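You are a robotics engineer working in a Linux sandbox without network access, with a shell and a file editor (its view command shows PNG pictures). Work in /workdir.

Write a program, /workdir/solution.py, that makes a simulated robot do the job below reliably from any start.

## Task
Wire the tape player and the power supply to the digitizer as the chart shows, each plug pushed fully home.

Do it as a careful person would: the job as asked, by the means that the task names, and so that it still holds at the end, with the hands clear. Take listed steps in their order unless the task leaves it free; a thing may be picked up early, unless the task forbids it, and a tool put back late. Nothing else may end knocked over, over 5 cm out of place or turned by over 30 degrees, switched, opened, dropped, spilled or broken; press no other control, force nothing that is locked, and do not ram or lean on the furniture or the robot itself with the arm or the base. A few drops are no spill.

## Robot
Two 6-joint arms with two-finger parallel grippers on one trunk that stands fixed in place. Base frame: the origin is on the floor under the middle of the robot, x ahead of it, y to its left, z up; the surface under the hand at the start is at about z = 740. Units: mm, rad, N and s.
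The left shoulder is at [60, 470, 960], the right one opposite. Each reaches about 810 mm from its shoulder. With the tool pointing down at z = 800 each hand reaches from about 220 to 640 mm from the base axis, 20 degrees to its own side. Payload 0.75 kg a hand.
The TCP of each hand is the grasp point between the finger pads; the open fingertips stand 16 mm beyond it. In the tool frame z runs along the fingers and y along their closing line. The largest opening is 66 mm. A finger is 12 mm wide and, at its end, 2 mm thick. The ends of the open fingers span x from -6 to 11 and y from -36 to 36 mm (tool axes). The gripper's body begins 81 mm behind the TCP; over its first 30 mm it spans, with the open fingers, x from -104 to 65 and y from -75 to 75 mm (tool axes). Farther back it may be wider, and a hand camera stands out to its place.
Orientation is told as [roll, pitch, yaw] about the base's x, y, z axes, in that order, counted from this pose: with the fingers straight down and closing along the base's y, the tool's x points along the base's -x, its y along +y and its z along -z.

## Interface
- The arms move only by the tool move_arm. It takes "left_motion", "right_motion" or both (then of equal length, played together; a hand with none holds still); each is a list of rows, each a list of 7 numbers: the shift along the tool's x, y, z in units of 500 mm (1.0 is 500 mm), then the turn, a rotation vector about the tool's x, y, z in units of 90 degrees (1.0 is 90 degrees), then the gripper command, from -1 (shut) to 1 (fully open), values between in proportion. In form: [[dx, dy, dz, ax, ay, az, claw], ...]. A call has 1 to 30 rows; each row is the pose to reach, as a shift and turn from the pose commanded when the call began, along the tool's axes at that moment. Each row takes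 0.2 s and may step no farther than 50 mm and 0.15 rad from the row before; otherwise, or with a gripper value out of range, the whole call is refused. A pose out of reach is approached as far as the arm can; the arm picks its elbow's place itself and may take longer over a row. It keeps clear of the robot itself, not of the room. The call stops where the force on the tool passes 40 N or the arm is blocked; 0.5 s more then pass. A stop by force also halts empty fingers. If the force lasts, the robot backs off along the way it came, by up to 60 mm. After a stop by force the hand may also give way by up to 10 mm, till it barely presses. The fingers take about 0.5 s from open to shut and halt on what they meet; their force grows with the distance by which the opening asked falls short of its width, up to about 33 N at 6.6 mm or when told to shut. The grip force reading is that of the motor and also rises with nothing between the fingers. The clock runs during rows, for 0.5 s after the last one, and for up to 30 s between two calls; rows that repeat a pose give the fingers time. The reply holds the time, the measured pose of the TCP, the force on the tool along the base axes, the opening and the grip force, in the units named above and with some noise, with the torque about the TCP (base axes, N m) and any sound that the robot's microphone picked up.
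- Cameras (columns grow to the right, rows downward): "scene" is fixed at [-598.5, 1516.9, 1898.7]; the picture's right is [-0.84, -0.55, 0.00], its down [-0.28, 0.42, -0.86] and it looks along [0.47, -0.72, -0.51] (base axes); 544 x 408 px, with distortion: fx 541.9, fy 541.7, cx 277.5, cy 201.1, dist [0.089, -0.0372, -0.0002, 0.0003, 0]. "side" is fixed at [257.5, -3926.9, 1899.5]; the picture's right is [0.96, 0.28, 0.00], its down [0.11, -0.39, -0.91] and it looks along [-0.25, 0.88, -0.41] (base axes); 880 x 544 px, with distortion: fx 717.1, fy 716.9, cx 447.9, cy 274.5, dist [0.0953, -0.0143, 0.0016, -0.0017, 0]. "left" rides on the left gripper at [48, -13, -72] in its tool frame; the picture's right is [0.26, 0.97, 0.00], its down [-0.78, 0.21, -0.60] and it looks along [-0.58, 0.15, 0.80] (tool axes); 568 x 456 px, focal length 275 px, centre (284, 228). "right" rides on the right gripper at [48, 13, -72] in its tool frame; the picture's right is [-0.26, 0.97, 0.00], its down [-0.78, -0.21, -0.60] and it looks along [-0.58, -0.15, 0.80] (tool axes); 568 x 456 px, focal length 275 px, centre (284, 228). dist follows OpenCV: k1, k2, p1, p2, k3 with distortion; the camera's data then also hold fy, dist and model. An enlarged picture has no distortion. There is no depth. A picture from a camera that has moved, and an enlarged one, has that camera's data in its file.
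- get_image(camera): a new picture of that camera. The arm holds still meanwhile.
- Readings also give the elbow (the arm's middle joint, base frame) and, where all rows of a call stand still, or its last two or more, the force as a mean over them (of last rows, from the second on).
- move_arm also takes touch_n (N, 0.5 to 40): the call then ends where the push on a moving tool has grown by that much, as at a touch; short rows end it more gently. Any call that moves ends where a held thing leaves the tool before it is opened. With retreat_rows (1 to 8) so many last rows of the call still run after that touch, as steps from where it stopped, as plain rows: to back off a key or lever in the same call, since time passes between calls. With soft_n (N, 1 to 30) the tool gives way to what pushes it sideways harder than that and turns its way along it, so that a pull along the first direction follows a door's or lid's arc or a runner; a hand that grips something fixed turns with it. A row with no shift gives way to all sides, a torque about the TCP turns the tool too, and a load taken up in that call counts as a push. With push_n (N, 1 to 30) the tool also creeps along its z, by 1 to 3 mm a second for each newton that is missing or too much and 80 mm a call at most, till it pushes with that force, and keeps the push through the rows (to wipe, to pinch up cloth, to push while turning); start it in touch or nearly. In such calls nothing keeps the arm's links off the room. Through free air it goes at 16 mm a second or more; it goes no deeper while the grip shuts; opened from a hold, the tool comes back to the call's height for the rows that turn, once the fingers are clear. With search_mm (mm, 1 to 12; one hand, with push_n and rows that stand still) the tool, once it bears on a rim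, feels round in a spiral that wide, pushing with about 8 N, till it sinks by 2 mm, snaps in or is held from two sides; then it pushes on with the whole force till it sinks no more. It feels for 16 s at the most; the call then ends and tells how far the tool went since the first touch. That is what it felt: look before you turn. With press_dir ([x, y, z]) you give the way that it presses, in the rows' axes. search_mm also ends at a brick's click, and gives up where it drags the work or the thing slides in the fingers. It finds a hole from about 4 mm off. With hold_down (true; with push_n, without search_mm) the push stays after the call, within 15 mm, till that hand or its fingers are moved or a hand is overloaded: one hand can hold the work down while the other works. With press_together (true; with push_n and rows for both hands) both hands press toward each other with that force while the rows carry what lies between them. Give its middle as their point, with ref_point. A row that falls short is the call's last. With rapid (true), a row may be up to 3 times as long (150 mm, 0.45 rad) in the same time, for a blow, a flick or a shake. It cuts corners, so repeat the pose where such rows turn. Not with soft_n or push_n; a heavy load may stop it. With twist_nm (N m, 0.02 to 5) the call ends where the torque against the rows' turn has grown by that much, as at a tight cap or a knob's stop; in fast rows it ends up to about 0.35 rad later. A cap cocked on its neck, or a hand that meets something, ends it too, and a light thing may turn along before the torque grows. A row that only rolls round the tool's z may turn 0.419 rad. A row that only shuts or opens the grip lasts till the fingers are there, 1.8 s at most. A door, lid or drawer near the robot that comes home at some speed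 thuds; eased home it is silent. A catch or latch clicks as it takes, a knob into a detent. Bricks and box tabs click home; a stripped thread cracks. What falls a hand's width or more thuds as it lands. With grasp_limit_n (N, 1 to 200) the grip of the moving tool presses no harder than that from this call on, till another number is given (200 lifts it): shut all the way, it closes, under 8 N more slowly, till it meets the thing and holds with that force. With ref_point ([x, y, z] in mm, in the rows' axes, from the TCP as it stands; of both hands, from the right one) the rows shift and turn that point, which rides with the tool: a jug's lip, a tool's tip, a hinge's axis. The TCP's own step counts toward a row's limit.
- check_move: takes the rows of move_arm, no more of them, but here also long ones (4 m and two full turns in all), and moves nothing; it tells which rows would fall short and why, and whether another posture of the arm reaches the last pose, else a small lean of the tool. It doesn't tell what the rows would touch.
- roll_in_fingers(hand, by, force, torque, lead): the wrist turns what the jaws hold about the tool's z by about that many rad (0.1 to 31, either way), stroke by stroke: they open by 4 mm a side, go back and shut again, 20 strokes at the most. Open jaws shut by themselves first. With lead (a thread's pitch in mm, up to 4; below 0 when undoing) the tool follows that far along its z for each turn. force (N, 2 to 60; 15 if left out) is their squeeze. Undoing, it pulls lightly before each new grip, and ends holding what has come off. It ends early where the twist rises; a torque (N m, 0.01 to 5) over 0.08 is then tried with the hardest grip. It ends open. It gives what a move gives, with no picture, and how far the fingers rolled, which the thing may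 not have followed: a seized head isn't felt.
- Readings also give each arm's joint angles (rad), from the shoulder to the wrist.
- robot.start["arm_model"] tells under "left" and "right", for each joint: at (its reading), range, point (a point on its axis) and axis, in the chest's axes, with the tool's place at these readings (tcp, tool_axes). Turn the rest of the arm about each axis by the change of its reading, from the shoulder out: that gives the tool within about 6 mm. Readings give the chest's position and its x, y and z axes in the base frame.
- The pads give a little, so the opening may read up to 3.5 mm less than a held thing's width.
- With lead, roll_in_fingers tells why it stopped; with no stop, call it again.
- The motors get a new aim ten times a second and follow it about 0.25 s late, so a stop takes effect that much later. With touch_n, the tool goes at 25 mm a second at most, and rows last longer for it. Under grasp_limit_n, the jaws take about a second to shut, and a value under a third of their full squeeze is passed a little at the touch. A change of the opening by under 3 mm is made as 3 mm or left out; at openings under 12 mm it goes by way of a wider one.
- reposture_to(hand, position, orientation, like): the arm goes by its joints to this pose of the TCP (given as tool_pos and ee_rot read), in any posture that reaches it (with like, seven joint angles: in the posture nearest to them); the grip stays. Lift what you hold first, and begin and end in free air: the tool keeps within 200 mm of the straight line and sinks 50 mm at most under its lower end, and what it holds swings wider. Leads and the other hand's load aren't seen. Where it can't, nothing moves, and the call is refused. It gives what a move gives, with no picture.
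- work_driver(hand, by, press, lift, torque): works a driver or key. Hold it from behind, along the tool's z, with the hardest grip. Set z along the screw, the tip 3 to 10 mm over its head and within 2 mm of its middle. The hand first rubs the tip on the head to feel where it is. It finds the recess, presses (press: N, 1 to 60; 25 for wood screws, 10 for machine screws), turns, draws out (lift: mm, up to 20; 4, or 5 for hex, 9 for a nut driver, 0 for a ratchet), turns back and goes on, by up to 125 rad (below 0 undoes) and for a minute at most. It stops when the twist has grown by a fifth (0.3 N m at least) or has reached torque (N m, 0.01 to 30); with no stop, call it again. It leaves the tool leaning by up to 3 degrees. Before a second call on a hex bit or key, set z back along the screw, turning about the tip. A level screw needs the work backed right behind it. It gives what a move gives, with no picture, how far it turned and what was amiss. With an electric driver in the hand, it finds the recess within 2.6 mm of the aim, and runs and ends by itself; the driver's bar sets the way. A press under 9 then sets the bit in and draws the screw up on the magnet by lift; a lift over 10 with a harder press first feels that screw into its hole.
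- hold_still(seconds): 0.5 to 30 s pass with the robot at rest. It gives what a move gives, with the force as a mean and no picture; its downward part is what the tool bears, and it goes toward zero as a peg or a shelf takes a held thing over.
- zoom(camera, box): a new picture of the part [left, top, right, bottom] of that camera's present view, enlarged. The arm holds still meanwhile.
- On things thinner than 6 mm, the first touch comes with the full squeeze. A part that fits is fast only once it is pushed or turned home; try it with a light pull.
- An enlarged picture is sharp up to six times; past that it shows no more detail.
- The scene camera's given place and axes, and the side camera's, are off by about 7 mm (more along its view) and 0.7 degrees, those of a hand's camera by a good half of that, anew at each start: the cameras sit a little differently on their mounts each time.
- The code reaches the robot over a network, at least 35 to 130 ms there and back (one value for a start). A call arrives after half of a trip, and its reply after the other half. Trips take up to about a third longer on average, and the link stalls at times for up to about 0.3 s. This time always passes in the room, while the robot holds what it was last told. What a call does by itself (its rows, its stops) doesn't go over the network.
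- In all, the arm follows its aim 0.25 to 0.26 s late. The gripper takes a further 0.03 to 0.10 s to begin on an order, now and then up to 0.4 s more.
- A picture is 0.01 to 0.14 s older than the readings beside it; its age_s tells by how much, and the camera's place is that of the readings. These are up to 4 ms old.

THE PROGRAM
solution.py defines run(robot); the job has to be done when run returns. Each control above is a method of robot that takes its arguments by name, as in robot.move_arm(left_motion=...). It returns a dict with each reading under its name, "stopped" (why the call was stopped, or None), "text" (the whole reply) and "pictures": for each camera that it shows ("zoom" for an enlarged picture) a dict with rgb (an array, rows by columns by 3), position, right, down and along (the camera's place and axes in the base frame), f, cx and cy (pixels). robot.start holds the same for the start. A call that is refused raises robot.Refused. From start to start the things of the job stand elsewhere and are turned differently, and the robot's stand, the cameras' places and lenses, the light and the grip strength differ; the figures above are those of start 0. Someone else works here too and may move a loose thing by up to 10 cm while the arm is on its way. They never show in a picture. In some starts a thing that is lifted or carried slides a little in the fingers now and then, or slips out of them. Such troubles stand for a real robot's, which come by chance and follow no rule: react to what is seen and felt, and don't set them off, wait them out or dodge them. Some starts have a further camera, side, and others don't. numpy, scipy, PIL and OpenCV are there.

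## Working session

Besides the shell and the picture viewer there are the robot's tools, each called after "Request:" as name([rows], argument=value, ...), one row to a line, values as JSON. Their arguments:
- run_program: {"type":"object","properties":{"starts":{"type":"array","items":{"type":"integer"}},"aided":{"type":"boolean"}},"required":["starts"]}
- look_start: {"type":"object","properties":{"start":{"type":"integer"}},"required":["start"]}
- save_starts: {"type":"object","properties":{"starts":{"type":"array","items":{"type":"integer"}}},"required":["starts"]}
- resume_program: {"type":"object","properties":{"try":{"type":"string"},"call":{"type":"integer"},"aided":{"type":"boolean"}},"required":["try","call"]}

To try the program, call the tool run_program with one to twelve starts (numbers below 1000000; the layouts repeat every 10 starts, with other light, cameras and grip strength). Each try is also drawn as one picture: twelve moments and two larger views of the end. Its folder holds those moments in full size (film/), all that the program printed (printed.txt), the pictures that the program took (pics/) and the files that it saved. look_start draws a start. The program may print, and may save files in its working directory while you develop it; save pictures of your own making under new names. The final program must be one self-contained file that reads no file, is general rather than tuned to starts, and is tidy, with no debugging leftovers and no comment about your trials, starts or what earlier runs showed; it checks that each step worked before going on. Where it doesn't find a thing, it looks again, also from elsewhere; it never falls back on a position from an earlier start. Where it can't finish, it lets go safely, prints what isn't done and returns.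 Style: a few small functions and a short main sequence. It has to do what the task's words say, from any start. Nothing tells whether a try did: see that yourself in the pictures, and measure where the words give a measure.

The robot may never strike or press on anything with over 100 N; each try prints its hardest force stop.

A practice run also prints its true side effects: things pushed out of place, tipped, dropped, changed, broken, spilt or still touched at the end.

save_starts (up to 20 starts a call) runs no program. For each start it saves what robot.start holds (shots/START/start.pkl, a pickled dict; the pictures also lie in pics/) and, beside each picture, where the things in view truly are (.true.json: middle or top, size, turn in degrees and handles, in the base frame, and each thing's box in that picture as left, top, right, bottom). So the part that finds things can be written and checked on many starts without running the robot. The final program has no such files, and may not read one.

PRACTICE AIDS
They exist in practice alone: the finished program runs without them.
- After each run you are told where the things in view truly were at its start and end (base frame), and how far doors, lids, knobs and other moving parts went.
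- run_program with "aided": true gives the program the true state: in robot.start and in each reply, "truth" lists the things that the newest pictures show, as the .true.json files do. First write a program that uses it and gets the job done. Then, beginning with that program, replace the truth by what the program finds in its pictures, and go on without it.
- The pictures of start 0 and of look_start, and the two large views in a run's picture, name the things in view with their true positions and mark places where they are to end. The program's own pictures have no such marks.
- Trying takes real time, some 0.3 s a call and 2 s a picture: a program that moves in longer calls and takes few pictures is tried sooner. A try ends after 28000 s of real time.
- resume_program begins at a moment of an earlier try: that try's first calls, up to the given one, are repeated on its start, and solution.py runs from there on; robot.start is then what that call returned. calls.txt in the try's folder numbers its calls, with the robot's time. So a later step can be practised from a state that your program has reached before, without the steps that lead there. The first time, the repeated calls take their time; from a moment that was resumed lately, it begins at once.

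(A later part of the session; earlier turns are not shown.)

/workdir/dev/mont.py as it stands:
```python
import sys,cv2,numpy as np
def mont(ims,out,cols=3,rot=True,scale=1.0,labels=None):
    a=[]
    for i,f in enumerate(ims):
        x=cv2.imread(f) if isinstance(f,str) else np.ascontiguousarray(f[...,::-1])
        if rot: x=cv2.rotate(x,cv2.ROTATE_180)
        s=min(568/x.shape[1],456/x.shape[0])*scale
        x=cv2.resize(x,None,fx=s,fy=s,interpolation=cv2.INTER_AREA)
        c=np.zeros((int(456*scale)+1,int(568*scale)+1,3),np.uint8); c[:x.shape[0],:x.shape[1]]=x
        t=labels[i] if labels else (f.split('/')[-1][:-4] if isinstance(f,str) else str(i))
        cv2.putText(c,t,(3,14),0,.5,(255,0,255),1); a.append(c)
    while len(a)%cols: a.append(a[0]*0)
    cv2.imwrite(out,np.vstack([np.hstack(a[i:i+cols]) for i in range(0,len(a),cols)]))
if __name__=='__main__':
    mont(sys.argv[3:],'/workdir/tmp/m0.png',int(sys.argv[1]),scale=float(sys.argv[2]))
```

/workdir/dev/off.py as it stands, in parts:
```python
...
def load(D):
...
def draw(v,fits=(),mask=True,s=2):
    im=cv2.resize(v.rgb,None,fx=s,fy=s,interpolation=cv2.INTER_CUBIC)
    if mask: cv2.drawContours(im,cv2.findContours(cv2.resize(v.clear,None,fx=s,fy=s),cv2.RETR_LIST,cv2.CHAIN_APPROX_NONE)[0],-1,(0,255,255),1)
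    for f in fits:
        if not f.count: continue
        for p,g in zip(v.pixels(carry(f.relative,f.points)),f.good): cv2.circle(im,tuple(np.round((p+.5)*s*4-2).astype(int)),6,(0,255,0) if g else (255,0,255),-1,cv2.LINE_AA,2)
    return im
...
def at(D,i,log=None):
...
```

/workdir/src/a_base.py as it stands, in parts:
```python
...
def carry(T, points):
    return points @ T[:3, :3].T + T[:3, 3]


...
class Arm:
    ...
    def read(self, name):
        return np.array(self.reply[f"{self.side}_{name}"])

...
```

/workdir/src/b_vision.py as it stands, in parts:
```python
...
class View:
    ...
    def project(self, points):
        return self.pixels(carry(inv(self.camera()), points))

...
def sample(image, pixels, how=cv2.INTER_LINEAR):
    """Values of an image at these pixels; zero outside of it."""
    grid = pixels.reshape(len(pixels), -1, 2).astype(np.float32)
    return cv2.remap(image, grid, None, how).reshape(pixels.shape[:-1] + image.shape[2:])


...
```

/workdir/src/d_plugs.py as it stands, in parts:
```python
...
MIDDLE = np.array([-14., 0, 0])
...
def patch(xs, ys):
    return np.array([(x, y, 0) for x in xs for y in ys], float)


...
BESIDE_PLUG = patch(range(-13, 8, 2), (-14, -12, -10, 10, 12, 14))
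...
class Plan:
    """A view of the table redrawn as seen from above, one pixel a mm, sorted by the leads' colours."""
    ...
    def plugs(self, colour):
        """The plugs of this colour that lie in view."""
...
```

```bash
cd /workdir; cut -c1-190 runs/013_start0/notes.txt
```

```text
[58] calibration 46 2.53 7.46 740.18
[60] find power supply 149 0.92 0.6 [ 12.8 23.2 -1.3 -0.3 -0.1 -18.2]
[64] saw black [(([421.5, 56.2, 746.7]), 96.83, 0.0)]
[64] saw yellow [(([382.9, -67.4, 746.7]), -97.22, 0.14)]
[70] saw yellow [(([382.3, -67.4, 746.7]), -97.46, 0.03)]
[70] saw white [(([327.4, -90.8, 746.7]), -101.89, 0.0)]
[70] saw red [(([ 367.9, -159.3, 746.7]), -83.28, 0.0)]
[74] saw yellow [(([437.4, 352.1, 746.7]), 87.43, 0.0)]
[74] saw white [(([390.6, 386.6, 746.7]), 83.27, 0.0)]
[74] saw red [(([307.1, 401.1, 746.7]), 96.24, 0.0)]
[79] saw yellow [(([383.1, -67.7, 746.7]), -95.6, 0.11)]
[79] saw white [(([328.1, -91.8, 746.7]), -102.07, 0.0)]
[80] saw yellow [(([383. , -68.1, 746.7]), -97.42, 0.31)]
[85] saw yellow [(([437.4, 353. , 746.7]), 82.84, 0.02)]
[85] saw white [(([390.6, 386.9, 746.7]), 82.33, 0.0)]
[85] saw red [(([307.2, 401. , 746.7]), 95.53, 0.0)]
[87] saw red [(([307.3, 401.3, 746.7]), 96.53, 0.0)]
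[92] saw black [(([ 446.7, -326.6, 746.7]), -85.37, 0.0)]
[93] JOB red [ 367.9 -159.3 746.7] right 24.0 digitizer
[95] TROUBLE the red plug does not lie as it did
[98] JOB white [328.1 -91.8 746.7] right 24.0 digitizer
[100] saw white [(([328.8, -91.4, 746.7]), -102.4, 0.0)]
[100] saw red [(([ 369.3, -159.7, 746.7]), -83.74, 0.08)]
[102] descended 0.27 [-0.2 -0.3 -0.1]
[105] held 11.5 67 0.88 [ 0.3 0.6 0.4 -0. -2.3 0.5]
[107] held 11.5 59 0.79 [-0.5 -0. 0.3 0. 0.2 -0.5]
[108] find digitizer 161 0.95 0.0 [-0.1 0.1 -0.4 -0.3 0.1 -0.3]
[108] roll 0.0
[111] tip [-12.2 0.4 -0.8] jack 35 1.0 [-0.3 -0. 0.2 0.2] F [-7.4 -8.4 1.9]  
[117] tip [-4.8 -0.9 -0.2] jack 45 1.0 [ 0.2 -0.1 -0.2 0. ] F [-4. -7.1 1.5]  
[119] tip [3.3 0.2 0.4] jack 52 1.0 [ 0.2 -0.2 -0. -0. ] F [-10.6 -10.1 3.5]  
[119] push 0
[121] tip [8.5 0.2 0.3] jack 56 1.0 [-0. 0.5 -0.1 0.1] F [-17.9 -16.9 6.9]  
[121] push 6
[123] tip [9.2 0.2 0.4] jack 56 0.98 [ 0. -0. -0. -0.] F [-18.6 -11.6 5.9]  
[123] push 9
[125] tip [10. 0.1 0.4] jack 58 0.98 [0.5 0.1 0.3 0.1] F [-22.1 -11.8 3.6]  
[125] push 11
[127] tip [14.1 -0. 0.3] jack 60 0.97 [-0.4 -0.2 -0.3 -0.1] F [-20.6 -9. 1.6]  
[132] gap digitizer white 162 0.81 83 0.97 [-0.2 0. -0. 0. 1.3 -0.3]
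[134] saw black [(([ 446.6, -327.5, 746.7]), -85.37, 0.0)]
[134] saw red [(([ 367.9, -160. , 746.7]), -83.47, 0.07)]
[135] saw yellow [(([382.5, -67.2, 746.7]), -98.72, 0.01)]
[139] saw white [(([384.9, 359.7, 746.7]), 78.74, 0.0)]
[140] saw red [(([307. , 401.4, 746.7]), 96.66, 0.0)]
[140] JOB yellow [382.5 -67.2 746.7] left 24.0 digitizer
[142] saw yellow [(([383.2, -67.7, 746.7]), -97.37, 0.11)]
[142] saw red [(([ 368.5, -159.4, 746.7]), -83.59, 0.12)]
[145] descended 0.21 [0.1 0.1 0.1]
[148] held 11.5 77 0.96 [ 1.1 0.3 0.8 -0. -2.2 -0. ]
[150] held 11.5 75 0.94 [-0.5 -0.2 0.2 -0. 0.2 -0.4]
[151] find digitizer 93 0.88 0.6 [-0.1 0. -0.2 -0.1 -0.2 -0.1]
[151] roll 0.0
[154] tip [-12.7 0.4 0. ] jack 27 1.0 [ 0.6 -0.1 -0.3 -0.1] F [-7.4 11.9 2.1]  
[157] tip [-4. -0. 0.4] jack 29 1.0 [ 0.2 -0. -0.1 -0.3] F [ 8.7 -15.3 -3.6]  
[159] tip [3.3 0. 0.4] jack 33 1.0 [-0.3 -0.1 0.1 0.1] F [-13.8 15.4 3. ]  
[159] push 0
[161] tip [ 7.2 -0.1 0.6] jack 35 1.0 [-0.2 -0. -0.2 -0.1] F [-15.5 19.4 4. ]  
[161] push 6
[163] tip [ 8.6 -0. 0.6] jack 32 1.0 [ 0.1 -0. 0.1 0.1] F [-23. 21. 4.9]  
[163] push 9
[165] tip [9. 0.1 0.5] jack 32 1.0 [ 0.6 0.2 0.2 -0. ] F [-26.8 19.3 5.4]  
[165] push 11
[167] tip [9.1 0.2 0.5] jack 34 1.0 [ 2.2 0.6 -0. -0.5] F [-25.1 17. 4.5]  
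[167] push 13
[169] tip [15.9 2.6 1.1] jack 26 0.9 [ 0.5 -0.3 -0.5 -0.6] F [-18.8 8.5 3.8]  
[174] gap digitizer yellow 114 0.65 88 1.0 [ 2.5 1.3 0. 0. -0.3 -0.4]
[178] saw black [(([ 446.7, -327.5, 746.7]), -85.76, 0.0)]
[178] saw red [(([ 367.8, -160.1, 746.7]), -83.57, 0.0)]
[183] saw yellow [(([426.4, 337.3, 746.7]), 62.96, 0.03)]
[184] saw yellow [(([426.3, 337.5, 746.7]), 63.13, 0.13)]
[184] saw white [(([385.5, 362.4, 746.7]), 75.59, 0.0)]
[184] JOB black [ 446.7 -327.5 746.7] right 24.0 power supply
[188] saw black [(([ 447.9, -327. , 746.7]), -86.07, 0.0)]
[193] descended 1.12 [0.4 0.6 0.7]
[196] held 11.5 64 0.91 [ 1.1 0.6 -0.7 0. -0.8 0.4]
[198] held 11.5 56 0.8 [ 0.3 -0.2 -0.2 -0. -0.3 -0.3]
[199] find power supply 65 0.96 0.53 [-0.7 -0. 0.6 0.1 0.1 0.6]
[199] TROUBLE <<run_path>.Box object at 0x7f862e991590>
[206] saw black [(([417.3, 46. , 746.7]), 66.39, 0.07)]
[211] saw black [(([ 408. , -319.9, 746.7]), -67.02, 0.0)]
[212] saw red [(([ 369. , -157.7, 746.7]), -81.71, 0.31)]
[212] JOB black [ 408. -319.9 746.7] right 24.0 power supply
[214] saw black [(([ 409.1, -320. , 746.7]), -66.9, 0.0)]
[216] descended 0.45 [ 0.3 -0.5 -0.1]
[219] held 11.5 49 0.74 [ 2.4 0.2 -1. -0. 2.9 -0.5]
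[221] held 11.5 53 0.76 [-1.2 0.2 0.8 -0. -4.9 1. ]
[222] find power supply 84 0.88 0.55 [ 0.2 0. -0.7 -0. -0.2 0.3]
[222] roll -10.0
[225] tip [-11.5 -1. -1.2] jack 33 0.92 [-0.4 0. -0.2 0.1] F [-5.8 -5.7 2.5]  
[229] tip [-3.1 0.4 0.4] jack 41 0.95 [0.1 0.2 0.1 0. ] F [ 6.1 7. -4.2]  
[231] tip [ 3.6 -0.6 -0.8] jack 45 1.0 [-0.1 -0. -0. 0. ] F [-7.9 -6.4 2.5]  
[231] push 0
[233] tip [ 4.8 -0.4 -1. ] jack 45 1.0 [ 0.1 -0.1 -0.3 -0. ] F [-13.1 -9.2 6.2]  
[233] push 6
[235] tip [ 7.5 -0.5 -0.8] jack 47 1.0 [ 0.1 -0. 0.2 0. ] F [-16.8 -8.6 4.9]  
[235] push 9
[237] tip [ 7.6 -0.5 -0.7] jack 46 0.98 [ 0.2 -0.1 -0. -0. ] F [-17.3 -6.9 4.8]  
[237] push 11
[239] tip [11. -0.5 -0.8] jack 45 0.94 [-0.4 0.3 -0. 0.1] F [-14.5 -4.1 3.4]  
[244] gap power supply black 95 0.8 84 0.98 [-0.2 -0. -0.3 0. -1.5 -1.2]
[252] saw black [(([414.5, 42. , 746.7]), 70.84, 0.23)]
[252] JOB white [385.5 362.4 746.7] left 24.0 tape player
[254] saw red [(([306.7, 401.8, 746.7]), 95.52, 0.0)]
[254] TROUBLE the white plug does not lie as it did
[257] JOB red [306.7 401.8 746.7] left 24.0 tape player
[259] saw red [(([306.6, 402.1, 746.7]), 96.04, 0.0)]
[264] descended 0.95 [-0.6 -0.3 -0.6]
[267] held 11.5 74 0.86 [ 0.5 0.1 0.4 -0. 0. -0.5]
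[269] held 11.5 68 0.82 [-0.3 0.2 0.2 0. -0.4 0.9]
[270] find tape player 241 1.0 0.6 [-0.1 -0.8 -0.2 -0.1 0.1 -0.2]
[270] roll 10.0
[273] tip [-12.5 1.5 -0.6] jack 35 0.97 [ 0.2 -0. 0.1 0.2] F [-5.3 6. 2.5]  
[278] tip [-4. -0.1 -0.1] jack 40 1.0 [ 0.2 -0.2 -0.1 0.1] F [-2.4 3. 1.6]  
[280] tip [3.6 0.2 0.3] jack 35 1.0 [-0. 0.2 -0.1 0. ] F [-11. 7.4 3.7]  
[280] push 0
[282] tip [7.8 0. 0.4] jack 38 1.0 [ 0.5 -0.1 -0.2 -0. ] F [-15. 9.8 7. ]  
[282] push 6
[284] tip [9.1 0.1 0.5] jack 39 1.0 [-0.1 0.3 -0.1 -0.1] F [-17.1 6.4 6.3]  
[284] push 9
[286] tip [9.6 0. 0.5] jack 39 1.0 [ 0.2 0.1 0.1 -0. ] F [-22. 7.6 5.7]  
[286] push 11
[288] tip [13.7 0.1 0.4] jack 37 0.95 [-0.2 0.1 0.1 -0.1] F [-17.8 4.8 3.3]  
[293] gap tape player red 122 0.88 78 0.91 [-0.3 -0.2 0. 0. -0.3 0.3]
[295] saw yellow [(([426.5, 337. , 746.7]), 61.58, 0.09)]
[295] saw white [(([385.6, 362. , 746.7]), 73.2, 0.0)]
[300] saw red [(([ 372. , -167.9, 746.7]), -74.22, 0.33)]
[301] JOB yellow [426.5 337. 746.7] left 24.0 tape player
[305] saw yellow [(([426.1, 337.3, 746.7]), 63.44, 0.0)]
[309] descended 0.11 [-0.1 -0.1 -0. ]
[312] held 11.5 75 0.9 [ 1.1 0.1 -0.3 -0. -0.1 -0.3]
[314] held 11.5 72 0.84 [ 0.7 0.3 -0.3 0. -0.1 0.3]
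[315] find tape player 154 0.9 0.6 [-0.4 -0.3 -0.2 -0.1 0. -0. ]
[315] roll 0.0
[318] tip [-11.8 1.4 -0.1] jack 36 0.97 [-0.1 -0.1 0.3 0.1] F [-6.1 6.7 3.6]  
[324] tip [-4.3 -0.9 1. ] jack 41 1.0 [ 0.2 0.1 -0. -0. ] F [-2.4 4.6 1.9]  
[328] tip [-3.1 -0.3 0.3] jack 41 1.0 [ 0.1 -0. 0.1 -0.1] F [ 4.2 -5. -4.4]  
[330] tip [2.6 0.1 0.3] jack 41 1.0 [ 0.2 0.2 -0.3 0. ] F [-7.6 3.9 0.9]  
[330] push 0
[332] tip [ 8.1 -0.1 0.3] jack 43 1.0 [ 0.1 -0.1 -0.1 0.1] F [-15.3 12.3 5.9]  
[332] push 6
[334] tip [ 9.7 -0.1 0.2] jack 39 1.0 [ 0.1 0.3 -0.2 -0. ] F [-19.8 13.9 5.7]  
[334] push 9
[336] tip [ 9.9 -0. 0.2] jack 40 1.0 [ 0.1 0. -0. 0. ] F [-20.6 7.5 5.6]  
[336] push 11
[338] tip [10.3 -0.1 0.1] jack 40 1.0 [-0.1 0. 0.2 0.1] F [-24.1 10. 3.4]  
[338] push 13
[340] tip [14.2 -0.1 0.1] jack 40 1.0 [-0.1 -0.2 0.1 -0. ] F [-15.9 1.9 0.3]  
[345] gap tape player yellow 135 0.86 83 0.97 [-0.4 -0. 0. -0. 0.9 0.1]
[348] saw white [(([380.8, 351.9, 746.7]), 70.89, 0.0)]
[348] JOB white [380.8 351.9 746.7] left 24.0 tape player
[350] TROUBLE the white plug does not lie as it did
cpu 32 s, 142 pictures
```

```bash
cd /workdir && cut -c1-190 runs/013_start9/notes.txt | head -8; cut -c1-190 runs/013_start3/notes.txt
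```

```text
[58] calibration 47 3.04 7.03 741.43
[60] find power supply 141 0.88 -0.4 [-52.1 37.1 1.3 -0.2 -0.1 0.5]
[62] find power supply 63 0.36 0.6 [102.8 122.1 -0.2 -0. 0. -23.1]
[64] find power supply 154 0.88 -0.4 [-51.9 -52.5 0.6 -0.3 -0.2 0.6]
[66] find power supply 70 0.4 -0.4 [ 62.8 -111.9 0.2 -0. 0.2 1.6]
[68] find power supply 101 0.58 -0.4 [-2.7 -3.3 1.4 0. -0.1 -1.1]
Traceback (most recent call last):
  File "solution.py", line 1389, in run
[58] calibration 49 3.54 8.99 742.97
[60] find power supply 157 0.92 -0.02 [-46.6 46.5 0.8 0. 0.1 -12.5]
[64] saw black [(([ 289.6, -153.4, 749.5]), -117.42, 0.0)]
[64] saw red [(([283.5, -63.3, 749.5]), -121.66, 0.06)]
[65] saw black [(([462.3, 188.9, 749.5]), 53.02, 0.0)]
[65] saw yellow [(([364.5, 88.1, 753. ]), -175.18, 0.51)]
[67] saw white [(([632. , 230.6, 749.5]), 25.08, 0.07)]
[68] saw yellow [(([724. , 272.5, 749.5]), 43.26, 0.22)]
[68] saw red [(([695.8, 312. , 749.5]), 40.76, 0.03)]
[71] saw white [(([632.9, 230.5, 749.5]), 27.37, 0.05)]
[76] saw black [(([ 290.1, -151.4, 749.5]), -117.51, 0.0)]
[76] saw red [(([284.2, -61.1, 749.5]), -121.82, 0.0)]
[80] saw yellow [(([724. , 272.7, 749.5]), 40.66, 0.0)]
[83] saw black [(([461. , 189.2, 749.5]), 53.96, 0.0)]
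[88] saw white [(([215.5, -18. , 749.5]), -146.45, 0.0)]
[88] saw red [(([283.6, -62.6, 749.5]), -121.15, 0.02)]
[89] saw yellow [(([363.3, 87.9, 753.8]), -175.96, 0.51)]
[89] JOB black [ 290.1 -151.4 749.5] right 24.0 power supply
[91] TROUBLE the black plug does not lie as it did
[94] JOB red [283.6 -62.6 749.5] left 33.0 digitizer
[98] saw black [(([ 290.2, -154.7, 749.5]), -117.28, 0.0)]
[98] TROUBLE the red plug does not lie as it did
[104] JOB white [215.5 -18. 749.5] left 33.0 digitizer
[108] TROUBLE the white plug does not lie as it did
[114] JOB white [632.9 230.5 749.5] left 42.0 tape player
[119] TROUBLE the white plug does not lie as it did
cpu 12 s, 54 pictures
```

```bash
cd /workdir && cat > dev/planv.py <<'EOF'
# planv.py run:idx ... : view and plan with masks
exec(open('/workdir/dev/off.py').read())
ims=[];labs=[];logs={}
for a in sys.argv[3:]:
    r,i=a.split(':'); D='/workdir/runs/'+r; logs[D]=logs.get(D) or pickle.load(open(D+'/log.pkl','rb'))
    for i in map(int,i.split(',')):
        cell,v=at(D,i,logs[D]); P=Plan(v,cell.table,cell.boxes)
        im=draw(v,s=1); 
        for k,c in zip(P.colours,[(0,0,255),(0,255,0),(0,255,255),(255,0,255)]):
            for ct in cv2.findContours((P.colours[k]>.5).astype(np.uint8),cv2.RETR_LIST,cv2.CHAIN_APPROX_NONE)[0]:
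                cv2.polylines(im,[v.project(P.points[ct[:,0,1],ct[:,0,0]]).round().astype(np.int32)],True,c,1)
        for ct in cv2.findContours(P.valid.astype(np.uint8),cv2.RETR_LIST,cv2.CHAIN_APPROX_NONE)[0]:
            cv2.polylines(im,[v.project(P.points[ct[:,0,1],ct[:,0,0]]).round().astype(np.int32)],True,(255,128,0),1)
        for k in P.colours:
            for p in P.plugs(k): cv2.arrowedLine(im,*[tuple(v.project(carry(p.frame,np.array([x,0,0.]))).astype(int)) for x in(-28,14)],(0,0,0),1)
        ims.append(im); labs.append(f'{r[-6:]}:{i}')
mont(ims,'/workdir/tmp/m0.png',int(sys.argv[1]),scale=float(sys.argv[2]),labels=labs)
EOF
python3 dev/planv.py 4 .8 013_start0:95,254,350,80 013_start3:91,98,108,119,89,68 013_start9:60,64
```

```text
(no output)
```

View /workdir/tmp/m0.png

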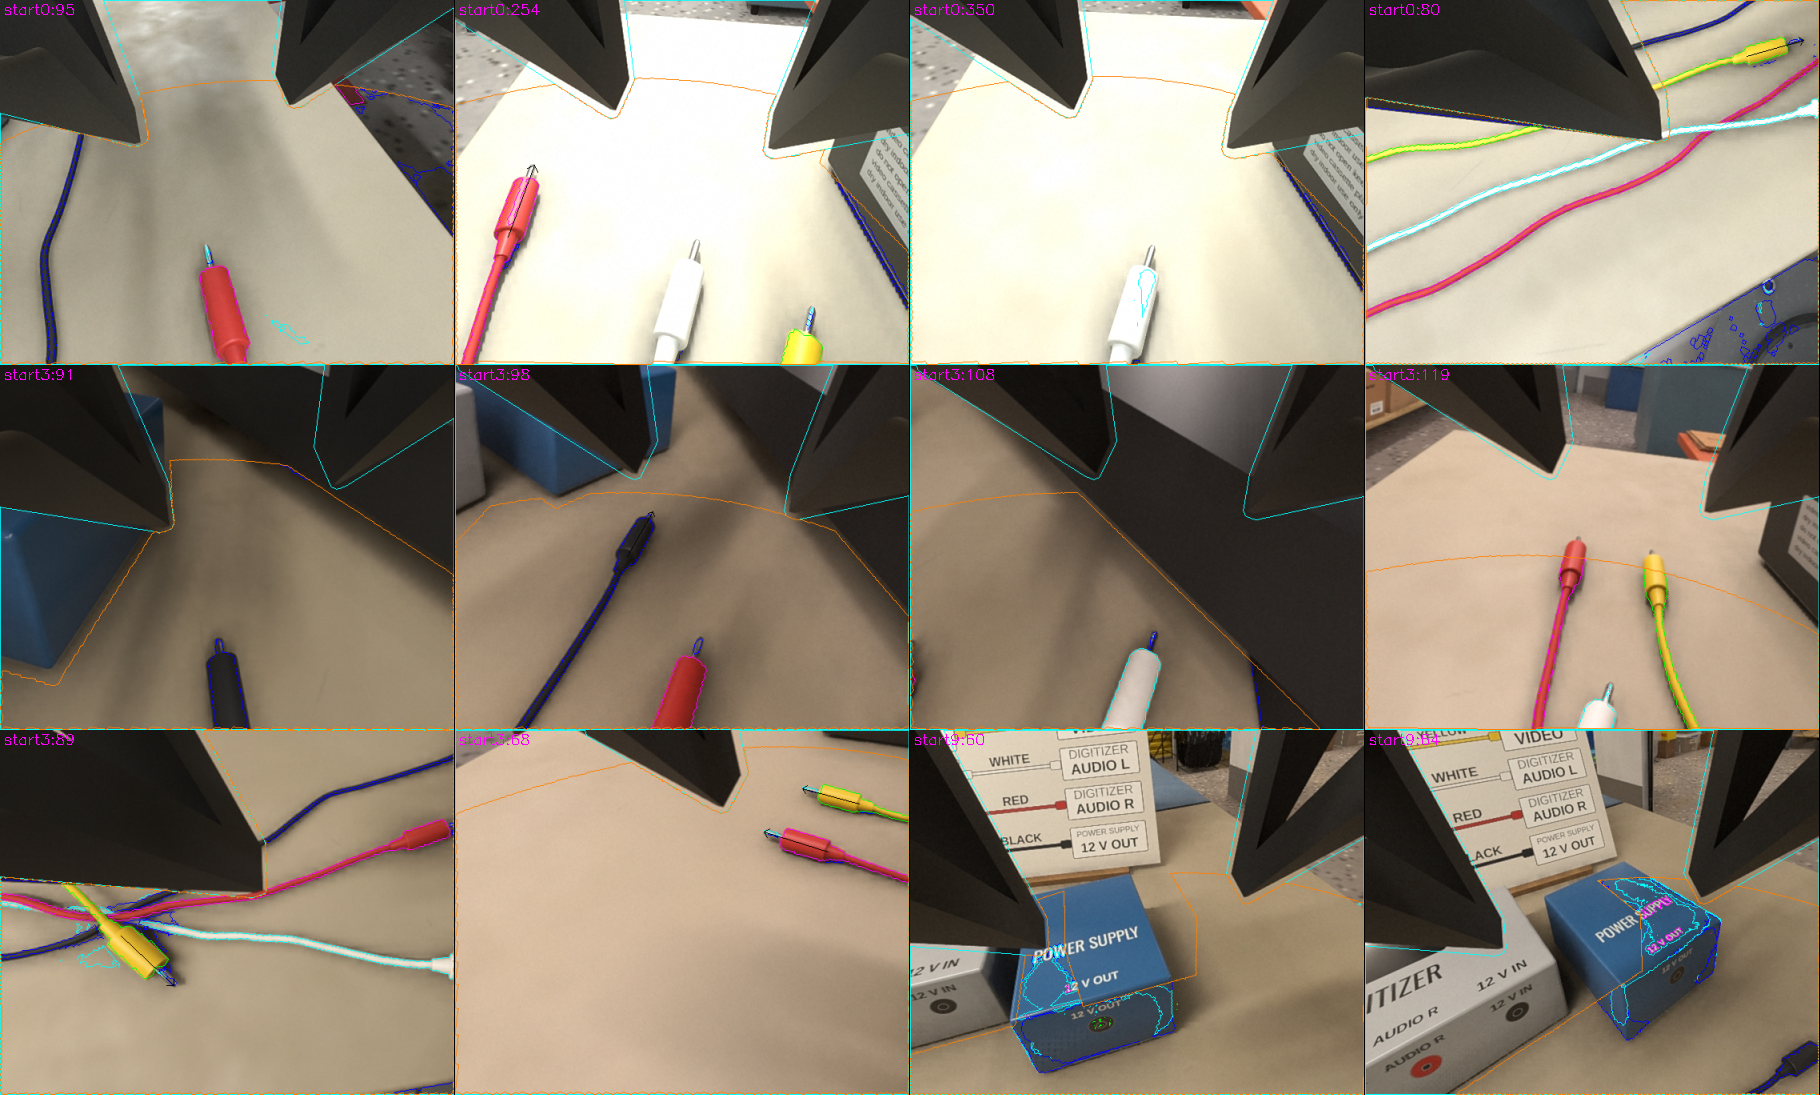

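```bash
cd /workdir && cat > tmp/cr.py <<'EOF'
exec(open('/workdir/dev/off.py').read())
ims=[];labs=[]
for r,I in (('013_start0',(64,80,100,134,142,184,206,212,252,295,300)),('013_start3',(64,65,67,68))):
    D='/workdir/runs/'+r; log=pickle.load(open(D+'/log.pkl','rb'))
    for i in I:
        cell,v=at(D,i,log); P=Plan(v,cell.table,cell.boxes)
        for k in P.colours:
            for p in P.plugs(k):
                if p.crowding<.05: continue
                g=carry(p.frame,patch(np.arange(-60,30,.25),np.arange(-30,30,.25))).reshape(360,240,3)[...,:2]-P.origin
                im=sample(P.rgb,g); m=np.dstack([sample(np.float32(P.colours['red']+P.colours['yellow']),g),sample(np.float32(P.colours['white']+P.colours['yellow']),g),sample(np.float32(P.colours['black']+P.colours['white']),g)])
                im=np.hstack([im,(m.clip(0,1)*255).astype(np.uint8)])
                for x,y,_ in BESIDE_PLUG+MIDDLE: cv2.circle(im,(int((y+30)*4+240),int((x+60)*4)),1,(255,128,0),-1)
                ims.append(im); labs.append(f'{i} {p.crowding:.2f}')
mont(ims,'tmp/m0.png',6,scale=.5,labels=labs)
EOF
python3 tmp/cr.py
```

```text
(no output)
```

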